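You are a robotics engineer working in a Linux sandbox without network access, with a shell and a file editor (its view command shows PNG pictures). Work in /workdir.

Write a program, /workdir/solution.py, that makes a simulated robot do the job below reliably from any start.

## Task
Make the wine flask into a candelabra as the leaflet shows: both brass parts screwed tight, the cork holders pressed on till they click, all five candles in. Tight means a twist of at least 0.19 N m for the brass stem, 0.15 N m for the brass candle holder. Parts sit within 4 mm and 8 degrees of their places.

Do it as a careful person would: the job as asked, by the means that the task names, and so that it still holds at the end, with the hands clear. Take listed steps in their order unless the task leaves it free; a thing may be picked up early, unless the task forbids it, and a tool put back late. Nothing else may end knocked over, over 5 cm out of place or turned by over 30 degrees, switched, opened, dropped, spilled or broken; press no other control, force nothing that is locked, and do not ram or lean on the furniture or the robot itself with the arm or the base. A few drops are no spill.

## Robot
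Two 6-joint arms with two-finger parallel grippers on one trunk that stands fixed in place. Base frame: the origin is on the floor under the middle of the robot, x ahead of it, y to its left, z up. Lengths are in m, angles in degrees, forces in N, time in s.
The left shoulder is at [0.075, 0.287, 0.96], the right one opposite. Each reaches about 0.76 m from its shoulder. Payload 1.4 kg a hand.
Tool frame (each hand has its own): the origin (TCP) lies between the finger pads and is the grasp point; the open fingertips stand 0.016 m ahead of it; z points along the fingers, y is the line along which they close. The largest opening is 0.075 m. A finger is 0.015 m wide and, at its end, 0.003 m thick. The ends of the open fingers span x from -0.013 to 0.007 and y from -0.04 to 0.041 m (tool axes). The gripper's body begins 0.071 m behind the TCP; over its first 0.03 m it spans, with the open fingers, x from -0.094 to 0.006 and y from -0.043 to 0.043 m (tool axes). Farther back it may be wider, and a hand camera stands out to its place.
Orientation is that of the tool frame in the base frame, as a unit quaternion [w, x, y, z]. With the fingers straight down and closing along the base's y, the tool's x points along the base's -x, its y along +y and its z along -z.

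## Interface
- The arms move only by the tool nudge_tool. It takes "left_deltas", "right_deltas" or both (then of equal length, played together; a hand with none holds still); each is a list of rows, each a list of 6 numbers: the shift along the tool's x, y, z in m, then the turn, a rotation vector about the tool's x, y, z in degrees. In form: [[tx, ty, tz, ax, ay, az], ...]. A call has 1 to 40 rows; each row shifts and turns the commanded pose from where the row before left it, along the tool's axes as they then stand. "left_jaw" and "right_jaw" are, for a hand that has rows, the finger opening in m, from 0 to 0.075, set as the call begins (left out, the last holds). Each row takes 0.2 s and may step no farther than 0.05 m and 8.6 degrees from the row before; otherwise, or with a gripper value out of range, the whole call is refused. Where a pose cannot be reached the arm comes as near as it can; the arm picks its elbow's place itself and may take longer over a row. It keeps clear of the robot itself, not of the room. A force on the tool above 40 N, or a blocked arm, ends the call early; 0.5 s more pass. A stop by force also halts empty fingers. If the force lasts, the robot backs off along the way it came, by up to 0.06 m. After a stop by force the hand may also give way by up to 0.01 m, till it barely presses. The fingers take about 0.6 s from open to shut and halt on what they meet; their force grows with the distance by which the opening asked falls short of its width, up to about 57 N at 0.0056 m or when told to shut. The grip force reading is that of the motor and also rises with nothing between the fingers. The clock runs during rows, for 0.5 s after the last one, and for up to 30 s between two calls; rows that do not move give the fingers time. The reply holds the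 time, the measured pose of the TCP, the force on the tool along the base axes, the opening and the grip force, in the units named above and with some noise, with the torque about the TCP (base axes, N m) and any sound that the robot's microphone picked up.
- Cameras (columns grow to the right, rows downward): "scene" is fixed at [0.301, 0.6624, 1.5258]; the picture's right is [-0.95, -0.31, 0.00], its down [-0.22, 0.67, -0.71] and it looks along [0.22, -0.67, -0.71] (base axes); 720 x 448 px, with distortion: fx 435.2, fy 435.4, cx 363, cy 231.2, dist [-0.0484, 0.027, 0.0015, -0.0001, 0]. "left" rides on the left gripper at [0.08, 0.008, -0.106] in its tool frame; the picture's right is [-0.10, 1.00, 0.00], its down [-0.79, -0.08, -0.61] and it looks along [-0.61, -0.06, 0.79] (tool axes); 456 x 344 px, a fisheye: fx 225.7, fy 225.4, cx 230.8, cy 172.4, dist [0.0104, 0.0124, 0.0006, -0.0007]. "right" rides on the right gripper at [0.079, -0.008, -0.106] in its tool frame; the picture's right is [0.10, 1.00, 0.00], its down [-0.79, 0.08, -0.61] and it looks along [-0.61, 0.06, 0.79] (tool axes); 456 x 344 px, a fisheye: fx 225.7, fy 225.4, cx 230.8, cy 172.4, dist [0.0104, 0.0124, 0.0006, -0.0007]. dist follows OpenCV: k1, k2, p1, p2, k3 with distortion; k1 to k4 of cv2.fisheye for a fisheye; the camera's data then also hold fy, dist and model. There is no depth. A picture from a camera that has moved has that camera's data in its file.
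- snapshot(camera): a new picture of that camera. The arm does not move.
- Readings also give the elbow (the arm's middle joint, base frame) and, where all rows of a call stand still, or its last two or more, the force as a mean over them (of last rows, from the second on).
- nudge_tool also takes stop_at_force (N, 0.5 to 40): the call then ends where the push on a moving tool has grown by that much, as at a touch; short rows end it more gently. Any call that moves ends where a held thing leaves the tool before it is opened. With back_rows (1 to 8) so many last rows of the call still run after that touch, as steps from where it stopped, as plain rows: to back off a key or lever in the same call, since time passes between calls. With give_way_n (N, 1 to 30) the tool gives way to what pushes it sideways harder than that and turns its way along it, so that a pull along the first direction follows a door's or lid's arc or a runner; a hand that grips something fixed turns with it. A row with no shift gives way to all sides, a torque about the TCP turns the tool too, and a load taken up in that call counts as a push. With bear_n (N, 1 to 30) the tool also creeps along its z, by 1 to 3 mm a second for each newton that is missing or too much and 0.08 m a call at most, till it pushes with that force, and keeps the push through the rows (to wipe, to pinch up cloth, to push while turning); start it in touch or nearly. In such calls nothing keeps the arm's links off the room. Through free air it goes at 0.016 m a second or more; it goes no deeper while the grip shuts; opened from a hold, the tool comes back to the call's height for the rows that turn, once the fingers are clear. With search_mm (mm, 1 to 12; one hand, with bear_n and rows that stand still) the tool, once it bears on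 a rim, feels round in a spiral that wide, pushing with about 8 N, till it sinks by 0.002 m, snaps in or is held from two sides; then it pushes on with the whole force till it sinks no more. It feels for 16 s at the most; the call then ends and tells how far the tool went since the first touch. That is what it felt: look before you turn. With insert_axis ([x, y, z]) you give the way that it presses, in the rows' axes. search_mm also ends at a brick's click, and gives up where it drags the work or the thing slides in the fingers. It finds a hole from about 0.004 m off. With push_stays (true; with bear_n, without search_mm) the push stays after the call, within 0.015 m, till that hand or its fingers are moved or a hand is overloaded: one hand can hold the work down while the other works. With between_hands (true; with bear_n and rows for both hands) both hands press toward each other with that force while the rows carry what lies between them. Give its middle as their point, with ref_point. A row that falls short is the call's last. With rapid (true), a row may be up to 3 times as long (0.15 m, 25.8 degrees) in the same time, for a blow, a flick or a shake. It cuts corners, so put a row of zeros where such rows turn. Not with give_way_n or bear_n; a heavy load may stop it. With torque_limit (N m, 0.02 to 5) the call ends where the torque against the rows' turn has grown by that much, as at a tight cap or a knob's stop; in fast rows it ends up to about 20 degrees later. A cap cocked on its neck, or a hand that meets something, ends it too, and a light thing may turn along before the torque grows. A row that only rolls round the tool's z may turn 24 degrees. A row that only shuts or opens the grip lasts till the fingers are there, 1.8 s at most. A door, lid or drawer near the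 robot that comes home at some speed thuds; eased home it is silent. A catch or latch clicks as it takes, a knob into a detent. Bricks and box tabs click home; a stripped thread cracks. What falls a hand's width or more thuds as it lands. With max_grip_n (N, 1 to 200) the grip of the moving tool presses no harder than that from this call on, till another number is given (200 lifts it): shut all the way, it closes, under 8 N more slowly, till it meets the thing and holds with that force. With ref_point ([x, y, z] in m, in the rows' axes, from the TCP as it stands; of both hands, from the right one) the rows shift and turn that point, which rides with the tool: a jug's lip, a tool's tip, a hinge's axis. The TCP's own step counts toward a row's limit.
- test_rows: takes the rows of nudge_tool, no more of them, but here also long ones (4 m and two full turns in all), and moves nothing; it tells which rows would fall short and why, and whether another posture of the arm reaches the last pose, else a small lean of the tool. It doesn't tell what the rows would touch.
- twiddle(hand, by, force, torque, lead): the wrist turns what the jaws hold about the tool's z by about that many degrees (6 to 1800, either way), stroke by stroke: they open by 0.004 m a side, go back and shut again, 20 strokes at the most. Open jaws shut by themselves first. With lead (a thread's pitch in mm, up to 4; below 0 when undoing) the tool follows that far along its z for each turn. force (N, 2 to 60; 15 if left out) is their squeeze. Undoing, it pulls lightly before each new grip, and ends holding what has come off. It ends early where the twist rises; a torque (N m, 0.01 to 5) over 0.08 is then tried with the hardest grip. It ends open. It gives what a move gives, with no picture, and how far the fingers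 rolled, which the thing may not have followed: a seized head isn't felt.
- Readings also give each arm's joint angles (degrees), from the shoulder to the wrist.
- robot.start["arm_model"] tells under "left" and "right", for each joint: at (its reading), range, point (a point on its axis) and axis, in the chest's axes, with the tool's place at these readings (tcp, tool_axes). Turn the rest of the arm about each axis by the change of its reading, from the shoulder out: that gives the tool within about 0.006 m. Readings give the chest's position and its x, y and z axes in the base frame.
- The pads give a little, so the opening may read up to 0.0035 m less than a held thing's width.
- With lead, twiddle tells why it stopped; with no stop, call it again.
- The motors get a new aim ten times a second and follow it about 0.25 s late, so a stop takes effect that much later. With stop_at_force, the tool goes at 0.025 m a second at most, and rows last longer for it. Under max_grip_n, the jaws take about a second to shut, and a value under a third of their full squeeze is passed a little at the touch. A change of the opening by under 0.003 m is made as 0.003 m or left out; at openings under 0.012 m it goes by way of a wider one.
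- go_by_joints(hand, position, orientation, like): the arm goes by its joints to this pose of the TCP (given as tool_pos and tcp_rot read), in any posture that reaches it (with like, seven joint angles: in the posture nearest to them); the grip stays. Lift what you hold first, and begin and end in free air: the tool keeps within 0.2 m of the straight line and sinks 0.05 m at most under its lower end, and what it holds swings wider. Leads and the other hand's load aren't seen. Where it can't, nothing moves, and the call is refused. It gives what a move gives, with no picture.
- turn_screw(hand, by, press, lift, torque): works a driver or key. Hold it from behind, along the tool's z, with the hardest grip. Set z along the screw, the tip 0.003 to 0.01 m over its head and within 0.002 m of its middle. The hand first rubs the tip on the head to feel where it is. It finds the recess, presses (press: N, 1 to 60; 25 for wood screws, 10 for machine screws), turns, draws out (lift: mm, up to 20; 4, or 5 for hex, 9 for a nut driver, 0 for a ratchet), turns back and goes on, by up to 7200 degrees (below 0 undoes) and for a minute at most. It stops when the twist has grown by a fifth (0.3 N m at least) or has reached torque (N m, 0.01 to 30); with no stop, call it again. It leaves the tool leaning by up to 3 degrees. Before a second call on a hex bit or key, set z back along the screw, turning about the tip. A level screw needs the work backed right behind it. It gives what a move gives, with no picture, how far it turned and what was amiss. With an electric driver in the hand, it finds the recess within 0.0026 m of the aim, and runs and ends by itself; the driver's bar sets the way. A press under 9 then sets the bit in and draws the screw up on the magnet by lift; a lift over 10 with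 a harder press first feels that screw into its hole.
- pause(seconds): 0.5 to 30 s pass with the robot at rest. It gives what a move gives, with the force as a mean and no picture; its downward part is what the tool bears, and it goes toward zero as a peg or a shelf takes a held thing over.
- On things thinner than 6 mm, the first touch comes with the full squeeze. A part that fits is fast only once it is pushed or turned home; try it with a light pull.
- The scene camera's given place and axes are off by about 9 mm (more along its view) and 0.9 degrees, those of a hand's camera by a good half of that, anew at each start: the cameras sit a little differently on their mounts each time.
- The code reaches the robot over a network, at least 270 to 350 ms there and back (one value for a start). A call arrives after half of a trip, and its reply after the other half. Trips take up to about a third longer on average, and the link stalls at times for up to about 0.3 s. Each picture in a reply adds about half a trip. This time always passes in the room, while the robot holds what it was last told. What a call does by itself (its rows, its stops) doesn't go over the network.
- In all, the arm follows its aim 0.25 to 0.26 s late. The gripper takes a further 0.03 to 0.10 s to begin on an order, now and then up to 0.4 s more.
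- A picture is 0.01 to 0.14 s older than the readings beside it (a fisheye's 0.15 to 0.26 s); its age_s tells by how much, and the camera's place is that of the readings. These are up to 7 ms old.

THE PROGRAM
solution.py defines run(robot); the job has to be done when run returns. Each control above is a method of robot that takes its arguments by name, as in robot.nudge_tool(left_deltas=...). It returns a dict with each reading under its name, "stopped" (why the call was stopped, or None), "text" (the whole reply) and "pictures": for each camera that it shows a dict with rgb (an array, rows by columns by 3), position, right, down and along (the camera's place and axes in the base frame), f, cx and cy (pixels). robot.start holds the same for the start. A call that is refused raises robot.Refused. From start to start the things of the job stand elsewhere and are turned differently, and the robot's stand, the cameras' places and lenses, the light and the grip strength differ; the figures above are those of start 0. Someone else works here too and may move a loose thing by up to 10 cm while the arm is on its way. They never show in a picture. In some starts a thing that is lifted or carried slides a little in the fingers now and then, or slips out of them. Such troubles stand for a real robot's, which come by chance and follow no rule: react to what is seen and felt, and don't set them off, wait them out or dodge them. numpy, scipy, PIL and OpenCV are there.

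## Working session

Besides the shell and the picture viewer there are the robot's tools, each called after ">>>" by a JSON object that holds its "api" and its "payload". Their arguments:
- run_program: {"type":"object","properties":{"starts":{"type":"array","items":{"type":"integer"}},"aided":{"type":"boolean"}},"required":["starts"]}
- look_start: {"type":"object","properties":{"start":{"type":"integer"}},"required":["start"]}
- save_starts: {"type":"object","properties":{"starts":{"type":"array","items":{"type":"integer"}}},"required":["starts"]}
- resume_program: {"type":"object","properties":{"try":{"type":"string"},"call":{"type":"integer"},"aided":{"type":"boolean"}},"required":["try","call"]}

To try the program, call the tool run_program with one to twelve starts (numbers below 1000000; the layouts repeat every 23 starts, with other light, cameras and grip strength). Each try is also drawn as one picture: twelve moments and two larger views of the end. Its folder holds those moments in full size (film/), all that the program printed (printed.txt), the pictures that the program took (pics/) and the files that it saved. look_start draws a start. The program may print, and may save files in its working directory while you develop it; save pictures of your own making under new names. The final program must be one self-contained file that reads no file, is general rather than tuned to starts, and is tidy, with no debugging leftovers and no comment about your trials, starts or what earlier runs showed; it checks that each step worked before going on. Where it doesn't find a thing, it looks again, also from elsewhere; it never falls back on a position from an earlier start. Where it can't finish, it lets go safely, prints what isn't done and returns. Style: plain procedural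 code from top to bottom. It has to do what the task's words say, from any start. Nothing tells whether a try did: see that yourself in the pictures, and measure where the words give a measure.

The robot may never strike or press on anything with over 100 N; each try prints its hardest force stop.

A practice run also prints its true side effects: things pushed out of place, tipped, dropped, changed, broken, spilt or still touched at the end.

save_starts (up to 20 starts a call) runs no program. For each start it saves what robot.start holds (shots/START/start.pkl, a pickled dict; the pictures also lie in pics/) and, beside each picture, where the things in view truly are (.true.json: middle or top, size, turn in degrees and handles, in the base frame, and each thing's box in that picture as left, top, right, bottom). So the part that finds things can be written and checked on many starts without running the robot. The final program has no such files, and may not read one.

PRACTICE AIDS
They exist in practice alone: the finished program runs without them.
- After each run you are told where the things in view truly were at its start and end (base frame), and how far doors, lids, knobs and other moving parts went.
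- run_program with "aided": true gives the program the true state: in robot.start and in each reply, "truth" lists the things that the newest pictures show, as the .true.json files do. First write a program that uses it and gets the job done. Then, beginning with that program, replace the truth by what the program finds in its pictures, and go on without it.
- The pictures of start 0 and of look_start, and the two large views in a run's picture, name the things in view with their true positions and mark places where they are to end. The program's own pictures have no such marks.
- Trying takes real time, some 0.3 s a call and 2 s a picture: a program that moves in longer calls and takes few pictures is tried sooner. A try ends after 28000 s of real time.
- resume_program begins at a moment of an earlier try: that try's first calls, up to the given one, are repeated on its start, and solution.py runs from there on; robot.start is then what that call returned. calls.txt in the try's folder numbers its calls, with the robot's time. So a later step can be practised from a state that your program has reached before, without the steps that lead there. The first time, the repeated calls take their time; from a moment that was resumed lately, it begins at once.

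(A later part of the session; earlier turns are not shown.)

```bash
cd /workdir && cat src/a_kin.py src/b_motion.py src/c_shapes.py
```

```text
"""Makes the wine flask into a candelabra; STEPS, at the end, lists the job in its order.

The hand cameras find each part by its colour and outline. A Kalman filter joins these sightings, and so also learns
how far the arms and cameras are from their readings. One hand puts a part on while the other one watches.
Lengths are in mm and angles in degrees, in the base frame.
"""
import re
from contextlib import suppress
from functools import cache

import cv2
import numpy as np
from scipy.linalg import block_diag
from scipy.sparse.csgraph import dijkstra
from scipy.spatial import ConvexHull
from scipy.spatial.distance import cdist
from scipy.spatial.transform import Rotation

# ---------------------------------------------------------------- geometry and kinematics

HANDS = ('left', 'right')
SIDE = {'left': -1.0, 'right': 1.0}
OTHER = {'left': 'right', 'right': 'left'}
SHOULDER = {hand: np.array([60.0, -300 * SIDE[hand], 960.0]) for hand in HANDS}
LIMITS = np.array([[-148, 173], [-88, 118], [2, 175], [-88, 88], [2, 178], [-118, 118.0]])
WRIST_TO_TCP = np.array([44.0, 0.0, 166.3])
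UP = np.array([0.0, 0.0, 1.0])
TABLE = 740.0
DICE = np.random.default_rng(0)


def norm(v):
    return np.linalg.norm(v, axis=-1)


def unit(v):
    return v / (norm(v)[..., None] + 1e-12)


def wrap(angle, period=360):
    return (angle + period / 2) % period - period / 2


def heading(v):
    return np.degrees(np.arctan2(v[..., 1], v[..., 0]))


def level(angle):
    """The level unit vector with this heading."""
    return spin(2, angle)[..., 0]


def turn(vector):
    return cv2.Rodrigues(np.radians(np.asarray(vector, float)))[0]


def turn_vector(matrix):
    return np.degrees(Rotation.from_matrix(matrix).as_rotvec())


def between(a, b):
    return np.degrees(np.arctan2(norm(np.cross(a, b)), np.vecdot(a, b)))


def turn_onto(a, b):
    """The shortest turn that takes direction a to direction b."""
    return turn(unit(np.cross(a, b)) * between(a, b))


def spin(axis, angle):
    """Turns about a coordinate axis, for one angle or an array of them."""
    a = np.radians(angle)
    i, j = (axis + 1) % 3, (axis + 2) % 3
    R = np.zeros(np.shape(a) + (3, 3))
    R[..., axis, axis] = 1
    R[..., i, i] = R[..., j, j] = np.cos(a)
    R[..., j, i] = np.sin(a)
    R[..., i, j] = -R[..., j, i]
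    return R


def attitude(yaw, pitch, roll=0):
    """Tool axes: at pitch 0 the fingers point down, at 90 they point level toward yaw."""
    return spin(2, yaw) @ spin(1, 180 - pitch) @ spin(2, roll)


def chain(hand, q):
    """Shoulder, elbow, forearm end, wrist, wrist motor and TCP, and the tool's axes, at joint angles q."""
    s = SIDE[hand]
    R = spin(2, s * q[..., 0])
    points = [SHOULDER[hand] + R @ [20.0, 0, 0]]
    for angle, link in ((q[..., 1], [0, 0, 264.0]), (q[..., 2] - 90, [245.0, 0, 60]), (q[..., 3], [74.0, 0, 0])):
        R = R @ spin(1, angle)
        points.append(points[-1] + R @ link)
    motor = points[-1] + 64 * R[..., 2]
    R = R @ spin(2, s * (90 - q[..., 4])) @ spin(0, s * q[..., 5]) @ spin(1, 90)
    return points + [motor, points[-1] + R @ WRIST_TO_TCP], R


def forward(hand, q):
    points, R = chain(hand, q)
    return points[-1], R


def inverse(hand, p, R):
    """Joint angles for a tool pose, and how far they are from a limit (below 0: out of reach)."""
    s = SIDE[hand]
    wrist = p - R @ WRIST_TO_TCP - SHOULDER[hand]
    swing = heading(wrist)
    A = spin(2, -swing) @ R
    aside = np.degrees(np.arcsin(np.clip(A[..., 1, 2], -1, 1)))
    slope = -heading(A[..., ::2, 2])
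    roll = heading((spin(2, -aside) @ spin(1, -slope) @ A)[..., 1:, 1])
    span = np.stack([norm(wrist[..., :2]) - 20, wrist[..., 2]], -1) - 74 * level(-slope)[..., :2]
    upper, fore = 264.0, np.hypot(245, 60)
    c = (norm(span) ** 2 - upper ** 2 - fore ** 2) / (2 * upper * fore)
    bend = np.degrees(np.arccos(np.clip(c, -1, 1)))
    shoulder = 90 - heading(span) - heading(fore * level(bend) + [upper, 0, 0])
    elbow = bend + np.degrees(np.arctan2(60, 245))
    q = np.stack([s * swing, shoulder, elbow, slope - shoulder - elbow + 90, 90 - s * aside, s * roll], -1)
    return q, np.minimum(leeway(q), bend - 10 - 100 * np.maximum(c - 1, 0))


def leeway(q):
    return np.minimum(q - LIMITS[:, 0], LIMITS[:, 1] - q).min(-1)


def nudged(values):
    """The values, then copies with each in turn a hundredth larger."""
    return values[..., None, :] + 0.01 * np.eye(values.shape[-1] + 1)[:, 1:]


def jacobian(hand, q, point=(0, 0, 0)):
    """How a point of the tool shifts, and how the tool turns, for each degree of each joint."""
    p, R = forward(hand, nudged(q))
    p = p + R @ np.asarray(point, float)
    return np.c_[p[1:] - p[0], turn_vector(R[1:] @ R[0].T)].T / 0.01


def gravity(hand, q):
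    """About the torque (N m) that the arm's weight puts on each joint."""
    (shoulder, elbow, fore, wrist, _, _), R = chain(hand, nudged(q))
    mass_height = (0.6 * shoulder + 1.02 * elbow + 0.52 * fore + 1.27 * wrist + R @ [8.0, 0, 59])[..., 2]
    return -9.8e-3 * (mass_height[..., 1:] - mass_height[..., :1]) / np.radians(0.01)


# ---------------------------------------------------------------- the arms

FRICTION = np.array([0.42, 1.35, 0.8, 1.0, 0.75, 0.9])     # how far a moving joint trails its command
BACKLASH = np.array([0.165, 0.03, 0.04, 0.03, 0.03, 0.05])  # how far its reading is ahead of it then
BIAS = np.array([0, -0.2, -0.1, -0.05, 0, 0])              # and how far it trails on average
STIFFNESS = np.radians([80, 80, 80, 10, 10, 10])           # N m for each degree of lag
MIDDLE = np.array([0, 20, 90, 40, 90, 0])
PINCH = np.array([0.0, 0.0, 10.0])                         # the middle of the rounded fingertips, in tool axes
OPEN = 75.0
ARM = {}
JOB = {}


def begin_arms(robot):
    JOB.update(robot=robot, clicks=0)
    for hand in HANDS:
        ARM[hand] = dict(errors=np.zeros(29), friction=FRICTION, bias=BIAS, load=0 * UP, held=None, leaning=False)
    take_readings(robot.start)
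    for hand in HANDS:
        ARM[hand]['command'] = ARM[hand]['read']
        anchor(hand)


def anchor(hand):
    """Commands the pose that the arm has. Rows are steps, and without this their errors would add up."""
    arm = ARM[hand]
    q = np.clip(arm['read'], LIMITS[:, 0] + 1, LIMITS[:, 1] - 1)
    p, R = forward(hand, q)
    with suppress(JOB['robot'].Refused):
        take_readings(JOB['robot'].go_by_joints(
            hand=hand, position=(p / 1000).tolist(), like=np.insert(q, 2, 0).tolist(),
            orientation=Rotation.from_matrix(R).as_quat(scalar_first=True).tolist()))
        arm.update(command=q, bias=BIAS)


def take_readings(reply):
    """Joins the rounded joint angles and tool pose of a reply into finer joint angles."""
    for hand, arm in ARM.items():
        q = np.delete(np.array(reply[hand + '_joint angles'], float), 2)
        p, R = forward(hand, q)
        turned = turn_vector(Rotation.from_quat(reply[hand + '_tcp_rot'], scalar_first=True).as_matrix() @ R.T)
        J = jacobian(hand, q)
        miss = np.r_[np.array(reply[hand + '_tool_pos']) * 1000 - p, turned]
        arm['read'] = q + J.T @ np.linalg.solve(J @ J.T + 1.5 * np.eye(6), miss)
        arm['joints'] = arm.get('joints', q).clip(arm['read'] - BACKLASH, arm['read'] + BACKLASH)
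        arm['opening'] = reply[hand + '_opening'] * 1000


def lag(hand):
    return ARM[hand]['command'] - ARM[hand]['read']


def joints(hand):
    """The joint readings without the gears' backlash."""
    return ARM[hand]['joints']


def joint_errors(hand, q, errors):
    """Offset, sag under weight, scale error and play of each joint."""
    zero, sag, scale = errors[..., :6], errors[..., 6:12], errors[..., 12:18]
    return zero + sag * gravity(hand, q) + scale * (q - MIDDLE) / 100 + errors[..., 23:]


def true_pose(hand, q, errors):
    """Where the tool is, given the errors of the joints and the shift and lean of the arm's base."""
    p, R = forward(hand, q + joint_errors(hand, q, errors))
    lean = spin(0, errors[..., 21]) @ spin(1, errors[..., 22])
    return SHOULDER[hand] + errors[..., 18:21] + np.matvec(lean, p - SHOULDER[hand]), lean @ R


def tool(hand):
    return true_pose(hand, joints(hand), ARM[hand]['errors'])


def aim(hand, p, R):
    """The joint readings that put the tool truly at this pose, and their margin."""
    errors = ARM[hand]['errors']
    lean = spin(0, errors[21]) @ spin(1, errors[22])
    q, margin = inverse(hand, SHOULDER[hand] + (p - SHOULDER[hand] - errors[18:21]) @ lean, lean.T @ R)
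    q = q - joint_errors(hand, q - errors[:6], errors)
    return q, np.minimum(margin, leeway(q))


def bearing(hand, q):
    """The lag at which the joints rest free of friction: it bears the hand's load and the motors' own bias."""
    return ARM[hand]['bias'] + ARM[hand]['load'] @ np.degrees(jacobian(hand, q, PINCH)[:3]) / 1000 / STIFFNESS


def play(hand, commands, still=1, **settings):
    """Sends joint commands as rows of nudge_tool, and counts the clicks that are heard."""
    arm = ARM[hand]
    path = [arm['command']]
    for q in commands:
        q = np.clip(q, LIMITS[:, 0] + 0.2, LIMITS[:, 1] - 0.2)
        p, R = forward(hand, np.linspace(path[-1], q, 9))
        count = 8 * max(norm(np.diff(p, axis=0)).max() / 45, norm(turn_vector(R[:-1].mT @ R[1:])).max() / 8)
        path += list(np.linspace(path[-1], q, int(count) + 2)[1:])
    path, rest = np.split(np.array(path + [path[-1]] * still), [41])
    p, R = forward(hand, path)
    rows = np.c_[np.vecmat(np.diff(p, axis=0), R[:-1]) / 1000, turn_vector(R[:-1].mT @ R[1:])]
    reply = JOB['robot'].nudge_tool(**{hand + '_deltas': rows.round(9).tolist()}, **settings)
    take_readings(reply)
    leaning = bool(re.search(hand + r' [\w ]*leant', reply['text']))
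    bumped = leaning and not arm['leaning']
    arm.update(moved=True, leaning=leaning, command=path[-1])
    JOB['clicks'] += bool(re.search('heard.*(snap|click)', reply['text']))
    short = max(map(float, re.findall(r'short by ([\d.]+) m', reply['text'])), default=0)
    for halted in HANDS if reply['stopped'] else [hand] * ('short' in reply['text']):
        ARM[halted]['command'] = ARM[halted]['read']
        anchor(halted)
    if reply['stopped'] or short > 0.012 or bumped:
        raise RuntimeError('the %s arm was stopped: %s' % (hand, reply['stopped'] or 'something is in its way'))
    if len(rest):
        play(hand, rest, still=0)


def grip(hand, opening, force=200):
    play(hand, [], still=2, max_grip_n=force, **{hand + '_jaw': float(min(opening, OPEN)) / 1000})


def learn_friction(hand, way, excess):
    """Takes note that joints which went this way trailed their commands by that much more than expected."""
    arm = ARM[hand]
    arm['bias'] = (arm['bias'] + 0.4 * excess * way).clip(-2, 2)
    arm['friction'] = (arm['friction'] + 0.15 * excess * abs(way)).clip(0.7 * FRICTION, 1.4 * FRICTION)


def follow(hand, path, touching=False, **settings):
    """Leads the joints along a path, each command ahead of it by the joint's friction."""
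    arm, last = ARM[hand], joints(hand)
    lead = arm['command'] - last - bearing(hand, last)
    gone, commands = np.zeros(6), []
    for q in path:
        way = np.sign(q - last) * (abs(q - last) > 0.04)
        lead = np.where(way, way * (arm['friction'] + BACKLASH), lead)
        gone = np.where(way * gone < 0, 0, gone) + (q - last) * abs(way)
        for passed in ([q] if commands else [last, q]):
            commands.append(passed + lead + bearing(hand, passed))
        last = np.where(way, q, last)
    play(hand, commands, **settings)
    if not touching:
        way = np.sign(gone) * (abs(gone) > 0.5)
        learn_friction(hand, way, way * (last - joints(hand)).clip(-1, 1))


def glide(hand, p, R, step=8.0, **settings):
    """Moves the tool along a straight line, slower toward its end."""
    p0, R0 = tool(hand)
    swing = turn_vector(R @ R0.T)
    count = int(1.4 * max(norm(p - p0), 4 * norm(swing)) / step) + 2
    shares = 1 - np.linspace(1, 0, count + 1)[1:] ** 1.5
    follow(hand, [aim(hand, p0 + s * (p - p0), turn(s * swing) @ R0)[0] for s in shares], **settings)


def relax(hand):
    play(hand, [ARM[hand]['read'] + bearing(hand, joints(hand))])


def tap(hand, step):
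    """Turns wrist joints by about a small step with a short pulse; a steady push would make them stick and jump."""
    q, way = joints(hand), np.sign(step)
    rest = ARM[hand]['read'] + bearing(hand, q)
    play(hand, [rest + way * (ARM[hand]['friction'] + 2.2 * np.sqrt(abs(step))), rest + step / 2], still=0)
    ARM[hand]['bias'] = ARM[hand]['bias'] - (joints(hand) - q) * [1, 1, 1, 0, 0, 0]
    learn_friction(hand, way, np.sqrt(abs(step)) - np.sqrt((way * (joints(hand) - q)).clip(0)))


def trim(hand, point, target, tolerance, way=UP):
    """Taps the wrist joints till a point of the tool lies on the line that runs this way through the target."""
    flatten = np.c_[np.eye(2), -way[:2] / way[2]]
    unhindered = {key: ARM[hand][key] for key in ('bias', 'friction')}
    for _ in range(14 if tolerance < 1 else 6):
        p, R = tool(hand)
        miss = flatten @ (target - p - R @ point)
        if norm(miss) < tolerance:
            return
        J = flatten @ jacobian(hand, joints(hand), point)[:3, 3:5]
        step = np.linalg.solve(J, miss).clip(-1.2, 1.2)
        tap(hand, np.r_[0, 0, 0, step * (abs(step) * norm(J.T) > 0.6 * tolerance), 0])
        say('    tap', miss.round(1))
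    if norm(miss) > 1:
        ARM[hand].update(unhindered)
        relax(hand)


def dip(hand, point, drop):
    """Lowers a point of the tool by the shoulder alone, so that no other joint's friction jerks it aside.
    Where it falls short, it pushes a few newtons harder. Tells whether it got there."""
    q, shoulder = joints(hand), np.eye(6)[1] * np.sign(drop)
    goal = q + shoulder * abs(drop / jacobian(hand, q, point)[2, 1])
    follow(hand, np.linspace(q, goal, int(abs(drop) / 1.5) + 2)[1:], touching=True)
    for _ in range(4):
        short = (goal - joints(hand)) @ shoulder
        if short < 0.25 or lag(hand)[1] > FRICTION[1] + 0.6:
            break
        play(hand, [ARM[hand]['command'] + shoulder * min(short, 0.4)])
    return short < 0.25


def centre_on(hand, target, tolerance):
    """Takes the fingertips the last few millimetres to a point."""
    for _ in range(3):
        trim(hand, PINCH, target, tolerance)
        drop = spot(hand, PINCH)[2] - target[2]
        if abs(drop) < 1.5 * tolerance:
            return
        dip(hand, PINCH, drop)


def wiggle(hand):
    """Circles the wrist's commands just past its friction, which frees a part that has caught on an edge."""
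    rest = ARM[hand]['command'].copy()
    rest[3:5] = (ARM[hand]['read'] + bearing(hand, joints(hand)))[3:5]
    circle = level(np.arange(0, 721, 60))[:, :2] * np.r_[np.linspace(1, 2, 12), 0][:, None]
    play(hand, rest + FRICTION * np.pad(circle, ((0, 0), (3, 1))))


# ---------------------------------------------------------------- shapes

STEP = 1.0                                  # spacing of the points along an edge
FACETS = level(np.arange(24) * 15.0)
NO_SHAPE = dict(sign=np.zeros(0), planes=np.zeros((0, 26, 4)), bounds=np.zeros((0, 7)),
                edges=np.zeros((0, 6)), sides=np.zeros((0, 4)), core=np.zeros((0, 3)))


def along(a, b):
    """Evenly spaced points between a and b."""
    count = int(norm(b - a) / STEP) + 1
    return a + np.outer((np.arange(count) + 0.5) / count, b - a)


def lathe(*profile, x=0.0, sign=1, rims=(0, -1)):
    """Convex pieces turned about an upright axis from (radius, height) pairs; sign -1 makes a hollow."""
    profile = np.array(profile, float)
    pieces = []
    for (r0, z0), (r1, z1) in zip(profile, profile[1:]):
        slope = (r1 - r0) / (z1 - z0)
        walls = np.c_[FACETS - slope * UP, slope * z0 - 0.99 * r0 - x * FACETS[:, 0]]
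        sides = along(np.array([x, r0, z0, slope]), np.array([x, r1, z1, slope]))
        pieces.append(dict(sign=[sign], planes=[np.r_[walls, [[0, 0, -1, z0], [0, 0, 1, -z1]]]], sides=sides,
                           bounds=[[x, 0, (z0 + z1) / 2, 0, 0, (z1 - z0) / 2, max(r0, r1)]]))
    for r, z in profile[list(rims)]:
        out = level(np.linspace(0, 360, int(2 * np.pi * r / STEP), endpoint=False))
        pieces.append(dict(edges=np.c_[r * out + [x, 0, z], np.cross(UP, out)]))
    return pieces


def loft(*sections, sign=1):
    """Convex pieces between level rectangles, each given as (z, x0, x1, y0, y1)."""
    rings = np.array([[(x0, y0, z), (x1, y0, z), (x1, y1, z), (x0, y1, z)] for z, x0, x1, y0, y1 in sections], float)
    lines = [(ring[k - 1], ring[k]) for ring in rings[[0, -1]] for k in range(4)]
    pieces = []
    for bottom, top in zip(rings, rings[1:]):
        corners = np.r_[bottom, top]
        lines += zip(bottom, top)
        pieces.append(dict(sign=[sign], planes=[np.resize(ConvexHull(corners).equations, (26, 4))],
                           bounds=[np.r_[corners.min(0) + corners.max(0), np.ptp(corners, axis=0), 0] / 2]))
    return pieces + [dict(edges=along(np.r_[a, unit(b - a)], np.r_[b, unit(b - a)])) for a, b in lines]


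def drum(radius, z0, z1, **settings):
    return lathe((radius, z0), (radius, z1), **settings)


def bore(radius, z0, z1, **settings):
    return drum(radius, z0, z1, sign=-1, **settings)


def block(length, width, z0, z1, sign=1):
    return loft(*[(z, -length / 2, length / 2, -width / 2, width / 2) for z in (z0, z1)], sign=sign)


def shape(pieces, colour=None, coloured_from=-np.inf):
    """Joins pieces. The colour is given by the lowest and highest hue, saturation and brightness."""
    form = {key: np.concatenate([none] + [piece.get(key, none) for piece in pieces]) for key, none in NO_SHAPE.items()}
    bounds = form['bounds'] = form['bounds'][form['sign'] > 0]
    half = bounds[:, 3:6] + bounds[:, 6:] * [1, 1, 0]
    low, high = (bounds[:, :3] - half).min(0), (bounds[:, :3] + half).max(0)
    points = np.random.default_rng(0).uniform(np.maximum(low, [-np.inf, -np.inf, coloured_from]), high, (600, 3))
    inside = ((form['planes'] @ np.c_[points, np.ones(600)].T).max(1) < -2).any(0)
    hoops = [r * FACETS[::2] + [x, 0, z] for x, r, z, _ in form['sides'][::-20]]
    skin = np.concatenate([form['edges'][::11, :3], *hoops])
    return dict(form, colour=colour, core=points[inside][:40], skin=skin, middle=(low + high) / 2, size=high - low)


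@cache
def fingers(opening, stout=0):
    sections = np.array(FINGER) + [2 * stout, -2 * stout, stout, opening / 2, opening / 2 + stout]
    return shape(loft(*sections) + loft(*sections * [1, 1, 1, -1, -1]), ((-60, 0, 0), (300, 1, 0.55)))


def taper(colour):
    """Its colour is checked most near its ends, whose short edges are easily mistaken for others."""
    heights = np.array([1.5, 2.5, 3.5, 5, 7, 9, 18, 28, 38, 48, 58, 66, 70, 72, 74, 76])
    core = (heights[:, None, None] * UP + 4 * FACETS[::6]).reshape(-1, 3)
    return dict(shape(lathe((6.5, 0), (6.5, 75), (1.5, 83.5), rims=(0,)), colour), core=core)


def wooden_arm(notch, web, colour):
    pegs = drum(3, 14, 26.4, x=PEG) + drum(3, 14, 26.4, x=-PEG)
    return shape(block(200, 18, 0, 14) + block(18.4, 18, *notch, sign=-1) + bore(3.45, *web) + pegs, colour)


FINGER = (-63.5, -97, 8, 2.2, 23.6), (-56.5, -60, 8.9, 2.1, 23.2), (-14.8, -27, 7.9, 0, 6.4), (12.5, -7.6, 7, 0, 2)
PALM = shape(loft(*[(z, -75, -14, -30, 30) for z in (-200, -100)], *[(z, -105, 8, -55, 55) for z in (-90, -61)]))
PEG = 86.0
WOODEN = ('dark', 'pale')
CANDLES = ('red', 'white')
DISCS = ('pan', 'dish')
SLOTS = np.arange(-2, 3) * 36.0
BRASS = (33, 0.48, 0.1), (75, 1, 9)
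WOOD = (28, 0.3, 0.35), (58, 0.68, 9)
SHAPES = {
    'flask': shape(lathe((50, 0), (53.5, 12), (58, 28), (63, 46), (64.2, 62), (61.3, 80), (58, 101), rims=(0,))
                   + lathe((52, 101), (47, 110), (35.4, 123), (23.5, 136), (16.4, 151), (13.7, 163), (13.2, 176),
                           rims=(0,))
                   + drum(15.9, 176, 182, rims=()) + drum(13.1, 182, 201, rims=(1,)) + bore(8.6, 182, 201, rims=(1,)),
                   ((75, 0.1, 0.08), (150, 0.6, 0.5)), coloured_from=105),
    'stem': shape(drum(18, 0, 22) + bore(14.5, 0, 16, rims=(0,)) + drum(3, 22, 82, rims=(1,)), BRASS),
    'pan': shape(drum(29, 0, 10) + bore(27.4, 2.5, 10, rims=(0,)) + drum(9, 2.5, 10.4, rims=(1,))
                 + bore(3.3, 0, 10.4), ((5, 0.33, 0.2), (31, 1, 9))),
    'dark': wooden_arm((7, 14), (0, 7), ((5, 0.18, 0.12), (60, 0.62, 0.7))),
    'pale': wooden_arm((0, 7), (7, 14), WOOD),
    'bead': shape(lathe((10.5, 0), (13, 7), (13, 17), (10.5, 24)) + bore(3.3, 0, 24), ((-35, 0.15, 0.1), (12, 0.7, 1))),
    'dish': shape(drum(22, 0, 9) + bore(20.4, 2, 9, rims=(0,)) + bore(3.4, 0, 2), ((-60, 0, 0.45), (300, 0.11, 9))),
    'holder': shape(drum(13.8, 0, 28) + bore(7.2, 16, 28, rims=(1,)) + bore(3.3, 0, 10, rims=(0,)), BRASS),
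    'cork': shape(drum(12, 0, 28) + bore(7.2, 16, 28, rims=(1,)) + bore(3.3, 0, 10, rims=(0,)),
                  ((25, 0.28, 0.15), (64, 0.85, 9))),
    'red': taper(((-25, 0.4, 0.1), (17, 1, 9))),
    'white': taper(((-60, 0, 0.4), (110, 0.25, 9))),
    'rack': shape(block(184, 44, 0, 21), WOOD),
}
```

```bash
cd /workdir && cat src/g_plan.py; cat src/j_job.py
```

```text
# ---------------------------------------------------------------- planning ways, views and grasps

CAMERA_TILT = 37.7
NEAR = 170                                  # the least distance from which a camera watches
LIFT = 50
BODY = ([0, 0, 830], [190, 410, 45]), ([-100, 0, 1200], [90, 130, 400])     # middle and half size of stand and trunk
LINKS = np.array([(0, 70), (0.33, 55), (0.66, 55), (1, 75), (1.25, 80),     # balls along the chain's points
                  (1.5, 62), (1.7, 54), (1.85, 48), (2, 48), (2.5, 52), (3, 56), (4, 42)])
SWEEP = np.array([7, 7, 6, 4, 3, 2])        # about how far the hand goes for a degree of each joint
HOLDS = {                                   # width, heights at which to pinch, squeeze and weight in N
    'flask': (30, [168], 200, 15), 'stem': (36, [11], 200, 1), 'pan': (58, [9.5], 40, 0.5),
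    'dark': (18, [9.5], 200, 0.3), 'pale': (18, [9.5], 200, 0.3), 'bead': (26, [13], 40, 0.1),
    'dish': (44, [9], 40, 0.2), 'holder': (27.6, [17], 200, 1), 'cork': (24, [17], 200, 0),
    'red': (13, [30, 45, 60], 30, 0.1), 'white': (13, [30, 45, 60], 30, 0.1)}


@cache
def hand_balls(opening):
    """Balls (x, y, z, radius) that fill a hand with its camera, in tool axes."""
    sections = np.array(FINGER + ((16, -2, 2, 0, 1),))
    filling = [(x, y, -80, 22) for x in (-86, -61, -36, -11) for y in (-32, 0, 32)]
    filling += [(x, side * (opening / 2 + 17), z, 14) for x, z in ((-90, -66), (-90, -80), (-68, -66), (0, -66))
                for side in (-1, 1)]
    filling += [(-44, 0, -125, 40), (10, 0, -122, 18), (35, 0, -122, 18), (60, 0, -120, 18),
                (88, -9, -117, 18), (88, 9, -117, 18)]
    for z in (15, 11, 3, -6, -16, -28, -41, -54):
        back, front, inner, outer = (np.interp(z, sections[:, 0], column) for column in sections.T[1:])
        r = (outer - inner) / 2
        filling += [(x, side * (opening / 2 + inner + r), z, r)
                    for x in np.linspace(back + r, front - r, 2 + (z < 0)) for side in (-1, 1)]
    return np.array(filling)


def balls(hand, q, opening, held=None):
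    """The centres and radii of balls that fill an arm and what it holds."""
    local = hand_balls(round(opening))
    if held:
        local = np.r_[local, np.pad(held['p'] + held['form']['skin'] @ held['R'].T, ((0, 0), (0, 1)))]
    p, R = true_pose(hand, q, ARM[hand]['errors'])
    links = (1 - abs(LINKS[:, :1] - np.arange(6))).clip(0) @ np.stack(chain(hand, q)[0], -2)
    return np.concatenate([links, p[..., None, :] + local[:, :3] @ R.mT], -2), np.r_[LINKS[:, 1], local[:, 3]]


def room(points, things, hand=None):
    """About how far points are from these things, from this hand's arm and from all that stands around."""
    height = points[..., 2] - TABLE
    limits = [clearance(points, things), height, 870 - points[..., 0]]
    limits += [norm((abs(points - centre) - half).clip(0)) for centre, half in BODY]
    if JOB.get('surveyed') and every('flask'):
        limits += [np.maximum(on_grid(JOB['leaflet'], points - height[..., None] * [0.3, 0, 0]), height - 330),
                   np.maximum(on_grid(JOB['clutter'], points) - 15, height - 100)]
    else:
        limits.append(np.maximum(230 - points[..., 0], height - 215))
    if hand:
        centres, radii = balls(hand, joints(hand), ARM[hand]['opening'], ARM[hand]['held'])
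        limits.append((cdist(points.reshape(-1, 3), centres) - radii - 26).min(1).reshape(height.shape))
    return np.min(limits, 0)


def gaps(hand, q, opening, things=None):
    """How far an arm keeps from these things; with none given, with its load and from all else."""
    held = ARM[hand]['held'] if things is None else None
    centres, radii = balls(hand, q, opening, held)
    centres, radii = centres[:, 5:], radii[5:]
    free = room(centres, others(held), OTHER[hand]) if things is None else room(centres, things)
    free = np.minimum(free, norm((centres - SHOULDER[hand])[..., :2]) - 70 + 200 * (radii > 46)) - radii
    if held:
        return np.minimum(free.min(1), 8 + 0.4 * on_grid(JOB['inside'], forward(hand, q)[0]))
    return free.min(1)


def spare(hand, q, ends, wanted):
    """By how much the gaps are wider than needed; near the ends of a way, less is needed."""
    gap = gaps(hand, np.r_[ends, q], ARM[hand]['opening'])
    return gap[2:] - np.minimum(wanted, (gap[:2] - 3 + wanted / 100 * cdist(q * SWEEP, ends * SWEEP)).min(1))


def waypoints(hand, ends):
    """Random joint angles above and behind both ends of a way, and in the free air between."""
    p, R = forward(hand, ends)
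    offsets = DICE.normal(size=(30, 2, 3)) * 0.3 + DICE.random((30, 2, 1)) * UP - DICE.random((30, 2, 1)) * R[..., 2]
    near = inverse(hand, p + unit(offsets) * np.geomspace(25, 330, 30)[:, None, None], R)
    swing, reach, height, pitch = DICE.uniform([-60, 220, -110, 0], [60, 450, 140, 60], (40, 4)).T
    far = inverse(hand, SHOULDER[hand] + reach[:, None] * level(swing) + np.outer(height, UP), attitude(swing, pitch))
    return np.concatenate([q[margin > 3] for q, margin in (near, far)])


def route(hand, p, R):
    """A clear way through joint space to a tool pose, or None. Only the legs of the shortest way so far are tested."""
    goal, margin = aim(hand, p, R)
    ends = np.array([joints(hand), goal])
    for wanted in (22, 22, 14, 7) if margin > 0 else ():
        nodes = np.r_[waypoints(hand, ends), ARM[hand].get('trail', ends)[1:-1]]
        nodes = np.r_[ends, nodes[spare(hand, nodes, ends, wanted) > 0]]
        legs = (nodes - nodes[:, None]) * SWEEP
        costs, tested = norm(legs) + 60, np.zeros(legs.shape[:2], bool)
        for _ in range(100):
            onward, path = dijkstra(costs, indices=1, return_predecessors=True)[1], [0]
            if onward[0] < 0:
                break
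            while path[-1] != 1:
                path.append(onward[path[-1]])
            untested = [leg for leg in zip(path, path[1:]) if not tested[leg]]
            if not untested:
                return nodes[path]
            a, b = untested[0]
            tested[a, b] = tested[b, a] = True
            q = np.linspace(nodes[a], nodes[b], int(norm(legs[a, b]) / 12) + 5)
            margins = spare(hand, q, ends, wanted)
            if margins.min() < 0:
                snag = ((q[margins.argmin()] - nodes) * SWEEP)[:, None]
                share = (np.vecdot(snag, legs) / (norm(legs) ** 2 + 1)).clip(0, 1)
                costs[(norm(share[..., None] * legs - snag) < 45) & ~tested] *= 1.3
                costs[a, b] = costs[b, a] = np.inf
    return None


def take(hand, path):
    """Goes along a way, easing into and out of each leg."""
    ARM[hand]['trail'], rows = path, []
    for a, b in zip(path, path[1:]):
        count = int(max(norm((b - a) * SWEEP) / 36, norm(b - a) / 6)) + 3
        rows += list(a + np.outer(0.5 - 0.5 * np.cos(np.linspace(0, np.pi, count)[1:]), b - a))
    follow(hand, rows, still=3)


def travel(hand, p, R):
    path = route(hand, p, R)
    if path is None:
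        raise RuntimeError('no clear way for the %s arm' % hand)
    take(hand, path)
    anchor(hand)


def park(hand):
    p = np.array([250, -400 * SIDE[hand], 1030])
    if norm(tool(hand)[0] - p) > 30:
        travel(hand, p, attitude(0, 20))


def viewpoint(hand, target, slopes, away=NEAR, across=np.zeros(3), sink=0):
    """The cost and the pose of the best view of a point: about that far away, clear, not through the fingers,
    across a direction, and with room for the other hand to sink that far."""
    distance, swing, slope, aside, above = DICE.uniform([NEAR, -80, slopes[0], -25, 12],
                                                        [360, 80, slopes[1], 25, 28], (900, 5)).T
    swing += heading(target - SHOULDER[hand])
    sight = attitude(swing, 90 - slope)[..., 2]
    R = attitude(swing + aside, 90 - slope - CAMERA_TILT + above)
    p = target - distance[:, None] * sight - R @ ARM[hand]['camera']['p']
    ok = aim(hand, p, R)[1] > 4
    cost = np.where(ok, abs(distance - away) / 80 + 3 * (sight @ across) ** 2 + (aside / 50) ** 2, np.inf)
    gap = np.min([gaps(hand, aim(hand, p[ok] + rise * UP, R[ok])[0], ARM[hand]['opening']) for rise in {0, sink}], 0)
    view = room(target - sight[ok, None] * np.arange(45, 170, 12)[:, None], THINGS, OTHER[hand]).min(1)
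    cost[ok] += np.where(gap > 18, 20 / gap.clip(1), np.inf) + 12 / (view.clip(0) + 3)
    return cost.min(), hand, p[cost.argmin()], R[cost.argmin()]


def face(hands, *view):
    """Takes the one of these hands that gets the best view there. Returns that hand, or None."""
    for _ in range(3):
        cost, hand, p, R = min(viewpoint(hand, *view) for hand in hands)
        path = route(hand, p, R) if cost < np.inf else None
        say('  watch', hand, cost, norm(p + R @ ARM[hand]['camera']['p'] - view[0]).round(), path is not None)
        if path is not None:
            take(hand, path)
            return hand
    return None


def wide(kind):
    """How far the fingers open around a part."""
    return min(OPEN, HOLDS[kind][0] + (14 if kind in CANDLES else 24))


@cache
def grasps(kind):
    """Tool poses in a part's axes, by grasp and by the part's symmetry, and how poor each grasp is.
    From a poorness of 4 on, a grasp only serves to shift the part."""
    wooden, heights = kind in WOODEN, HOLDS[kind][1]
    ways = [(-27 * wooden, height, 0, pitch, 0, min(2, ((pitch - 37) / 20) ** 2) + 1.5 * (pitch < 0))
            for height in heights for pitch in range(-110, 146, 5)]
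    if wooden:
        ways += [(-27, 5, 0, pitch, 0, 6) for pitch in range(150, 231, 10)]
        for yaw in range(0, 360, 15):
            ways += [(-PEG, 23, yaw, pitch, 0, 8) for pitch in (0, 15, 30, 45, 55)]
            ways += [(-27, 7, yaw, 90 + skew, roll, 6 + abs(skew)) for roll in (-90, 90) for skew in (-28, 0, 28)]
        ways += [(-PEG, 27, yaw, pitch, 0, 8) for yaw in (-90, 90) for pitch in range(-70, 71, 5)]
    elif kind == 'stem':
        ways += [(-12, 11, 0, 90, roll, 6) for roll in (-90, 90)]
    elif kind not in ('flask', *CANDLES):
        top = SHAPES[kind]['size'][2]
        for pitch in (44, 46, 48, *range(50, 62)):
            ways += [(0, 1.35 * heights[0], 0, pitch, 0, 4), (-3, min(1.55 * heights[0], top + 3), 0, pitch, 0, 7)]
        ways += [(-x, top - z, 0, pitch + 180, 0, 4 + poor) for x, z, _, pitch, _, poor in ways if 25 < abs(pitch) < 56]
        ways += [(0, top / 2, 0, 90, roll, 8) for roll in (-90, 90) if top > 20]
    x, height, yaw, pitch, roll, poor = np.array(ways).T
    symmetries = spin(2, np.arange(0, 360, 180 if wooden else 10))
    R = symmetries @ attitude(yaw, pitch, roll)[:, None]
    return np.matvec(symmetries, np.c_[x, 0 * x, height][:, None]) - R @ PINCH, R, poor[:, None]


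def efforts(hand, kind, p, R, rise, things, least=4):
    """How awkward it is to come down to each tool pose from this far above;
    infinite where it is out of reach or leaves less than the least gap."""
    cost = np.where(abs(R[..., 2, 1]) < 0.4, (R[..., 2, 1] / 0.15) ** 2, np.inf)
    for height, opening in ((4, wide(kind)), (rise, wide(kind)), (rise / 3, HOLDS[kind][0])):
        ok = np.isfinite(cost)
        q, margin = aim(hand, p[ok] + height * UP, R[ok])
        gap, reached = np.full(len(q), -99.0), margin > max(least, 1)
        gap[reached] = gaps(hand, q[reached], opening, things)
        strain = 5 / margin.clip(1) + ((q[:, 4] - 90) / 90) ** 2 + (q[:, 5] / 120) ** 2 + (q[:, 0] / 70) ** 2
        strain += (q[:, 0] - 48).clip(0) ** 2 / 30 + (50 - q[:, 2]).clip(0) ** 2 / 80
        cost[ok] += np.where(gap > least, strain + 6 / gap.clip(1) - gap.clip(None, 0), np.inf)
    return cost


def options(kind, p, R, rise, things):
    """The efforts of holding a part at this pose, by hand, grasp and symmetry. After setbacks, narrower gaps do."""
    points, axes, _ = grasps(kind)
    least = min(4, 5 - JOB['setbacks'])
    return np.array([efforts(hand, kind, p + points @ R.T, R @ axes, rise, things, least) for hand in HANDS])


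def picks(thing, ghosts=()):
    return options(thing['kind'], *pose(thing), LIFT, others(thing) + list(ghosts)) + grasps(thing['kind'])[2]


def best_grasp(kind, here, there):
    """The cost, the hand and the grasp that suit two sets of options best. After setbacks, chance has a say."""
    total = here + there.min(2, keepdims=True)
    total += JOB['setbacks'] * (0.3 * DICE.random(total.shape) + DICE.uniform(-0.7, 0.7, (2, 1, 1)))
    hand, *index = np.unravel_index(total.argmin(), total.shape)
    return total.min(), HANDS[hand], [part[tuple(index)] for part in grasps(kind)[:2]]


def holding(thing, p, R):
    """The tool pose that brings a held thing to this pose."""
    R = R @ thing['R'].T
    return p - R @ thing['p'], R


def turns_of(thing, p, R, rise):
    """The turns that leave a held part looking as at this pose, after their efforts."""
    turns = R @ spin(2, np.arange(0, 360, 180 if thing['kind'] in WOODEN else 5))
    return efforts(thing['parent'], thing['kind'], *holding(thing, p + 3 * UP, turns), rise, others(thing), -6), turns


def handiest(thing, p, R, rise):
    cost, turns = turns_of(thing, p, R, rise)
    if np.isinf(cost.min()):
        raise RuntimeError('the %s does not lie in the fingers as it should' % NAMES[thing['kind']])
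    return turns[cost.argmin()]


def free_places(thing, ghosts, count):
    """Random poses in which a part would rest on the bare table, the roomiest first: upright, as it lies or lay,
    on its side if that is upside down, and as it hangs in fingers that point down."""
    before = thing['lay'] if thing['parent'] in HANDS else pose(thing)[1]
    ways = [np.eye(3), ON_ITS_ROD if thing['kind'] == 'stem' else before]
    if before[2, 2] < -0.7:
        ways += [spin(0, 90)] * 3
    if thing['parent'] in HANDS:
        ways.append(attitude(0, 10) @ thing['R'])
    found, within_reach = [], (GRID[..., 0] < 600) & (abs(GRID[..., 1] + 50) < 480)
    for cell in DICE.permutation(GRID[(JOB['free'] > 20) & within_reach])[:2500]:
        p, R = settle(thing['kind'], cell, spin(2, DICE.uniform(0, 360)) @ ways[len(found) % len(ways)])
        skin = p + thing['form']['skin'] @ R.T
        wanted = dict(free=8, clutter=70, inside=35 if abs(R[2, 2]) > 0.7 else 85)
        margin = min(25, *(on_grid(JOB[layer], skin).min() - least for layer, least in wanted.items()))
        if margin > 0 and (margin := min(margin, clearance(skin, others(thing) + ghosts).min() - 24)) > 0:
            found.append((-margin, len(found), p, R))
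            if len(found) == 2 * count:
                break
    return [(p, R) for _, _, p, R in sorted(found)[:count]]


# ---------------------------------------------------------------- the job

ROD = 82                                    # height of the rod's end over the stem's rim


def stack(kind, below, height, entry):
    if not mounted(kind):
        mount(kind, mounted(below)[0], height * UP, entry)


def on_peg(kind, height):
    """Puts a part on the farthest peg that lacks one."""
    pegs = [(arm, np.array([x, 0, height])) for arm in mounted(*WOODEN) for x in (-PEG, PEG)
            if clearance(spot(arm, [x, 0, height])[None], mounted(kind))[0] > 20]
    if pegs:
        mount(kind, *max(pegs, key=lambda peg: spot(*peg)[0]), 26.4 - height)


def empty_sockets():
    return [socket for socket in mounted('cork', 'holder')
            if not any(candle['parent'] is socket for candle in mounted(*CANDLES))]


def check_upright():
    """A candle that leans in its socket has to be taken out and put in anew."""
    for candle in mounted(*CANDLES):
        if tilt(candle) > max(4.5, tilt(candle['parent']) + 1.5) + 0.5 * candle.setdefault('resets', 0):
            JOB['fallen'].add(candle['kind'])
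            candle.update(mounted=False, resets=candle['resets'] + 1)
            raise RuntimeError('the %s leans' % NAMES[candle['kind']])


def set_candle():
    """Fills the socket that is farthest from the arm which fetches the candles, so that none stands in the way."""
    search(['rack'], 8)
    if not every('rack'):
        raise RuntimeError('the candles were not found')
    shoulder = min(SHOULDER.values(), key=lambda shoulder: norm(shoulder - every('rack')[0]['p']))
    for socket in sorted(empty_sockets(), key=lambda socket: -norm(middle(socket) - shoulder))[:1]:
        mount('white' if socket['kind'] == 'holder' else 'red', socket, 16 * UP, 12)
    check_upright()


def review():
    """Looks the finished candelabra over, and puts back any candle that has come out."""
    while empty_sockets():
        set_candle()
    for candle in mounted(*CANDLES):
        if not is_on(candle):
            JOB['fallen'].add(candle['kind'])
            lose(candle, 'is not in its holder')
    check_upright()


def back_off(hand):
    """Lets go of what a hand isn't carrying, and lifts it clear."""
    held = ARM[hand]['held']
    if held and ARM[hand]['opening'] < 2:
        JOB['fallen'].add(held['kind'])
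        mislay(held)
        held = None
    ARM[hand].update(held=held, load=(HOLDS[held['kind']][3] if held else 0) * UP)
    relax(hand)
    if not held:
        grip(hand, ARM[hand]['opening'] + 14)
    if gaps(hand, joints(hand)[None], ARM[hand]['opening'])[0] < 15 and not (held and held['kind'] == 'flask'):
        p, R = tool(hand)
        glide(hand, p + 70 * UP, R, step=5, touching=True)
    if held:
        check_hold(photograph(hand), held)


def set_aside(hand):
    """Puts what a hand holds on a free place of the table, or just over it if the fingers would get there first."""
    thing = ARM[hand]['held']
    if not thing:
        return
    park(OTHER[hand])
    places = [settle('flask', middle(thing), np.eye(3))] if thing['kind'] == 'flask' else free_places(thing, [], 40)
    if not places:
        raise RuntimeError('there is no place for the %s' % NAMES[thing['kind']])
    places = [(p + drop * UP, R, drop) for p, R in places for drop in (0, 12, 25)]
    put_down(thing, *min(places, key=lambda where: turns_of(thing, *where[:2], LIFT)[0].min() + 2 * where[2])[:2])


def clear_hands():
    """Leaves both hands empty and away from the work, as far as that can be done."""
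    for action in (back_off, set_aside, park):
        for hand in HANDS:
            try:
                action(hand)
            except Exception as trouble:
                print('While clearing the hands:', trouble)
                say('CLEARING', trouble, '' if isinstance(trouble, RuntimeError) else _tb.format_exc())


def attempt(action, *arguments):
    """Does a step. When something goes wrong, it clears the hands, looks again and starts the step anew."""
    for count in range(9):
        JOB['setbacks'] = count
        try:
            for thing in every('flask', 'rack') if count else ():
                look_at(middle(thing))
            action(*arguments)
            return True
        except Exception as trouble:
            print('Trouble:', trouble)
            say('TROUBLE', trouble, '' if isinstance(trouble, RuntimeError) else _tb.format_exc())
            clear_hands()
            keep()
    return False


STEPS = [('look the table over', survey),
         ('stand the flask within reach', set_flask),
         ('lay out the parts', lay_out),
         ('put the brass stem on', stack, 'stem', 'flask', 189, 12),
         ('screw the brass stem tight', screw, 'stem'),
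         ('put the copper pan on', stack, 'pan', 'stem', 22, ROD - 22),
         ('put the dark arm on', stack, 'dark', 'stem', 32.4, ROD - 32.4),
         ('put the pale arm across it', stack, 'pale', 'dark', 0, ROD - 39.4),
         ('put the bead on', stack, 'bead', 'stem', 46.4, ROD - 46.4),
         ('put the middle drip dish on', stack, 'dish', 'stem', 70.4, ROD - 70.4),
         ('put the brass holder on', stack, 'holder', 'stem', 77, ROD - 77),
         ('screw the brass holder tight', screw, 'holder'),
         ('see where the pegs are', find_cross),
         *[('put a drip dish on a peg', on_peg, 'dish', 14)] * 4,
         *[('press a cork holder onto a peg', on_peg, 'cork', 16)] * 4,
         *[('put a candle in', set_candle)] * 5,
         ('look the candelabra over', review)]


def run(robot):
    if not resume(robot):
        begin_arms(robot)
        begin_scene(robot.start['pictures'])
        JOB['steps'] = list(STEPS)
    steps = JOB['steps']
    while steps and attempt(*steps[0][1:]):
        steps.pop(0)
        say('STEP', steps and steps[0][0])
        keep()
    clear_hands()
    if steps:
        print('Not done: ' + ', '.join(dict.fromkeys(step[0] for step in steps)))
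    else:
        print('The candelabra is complete.')
```

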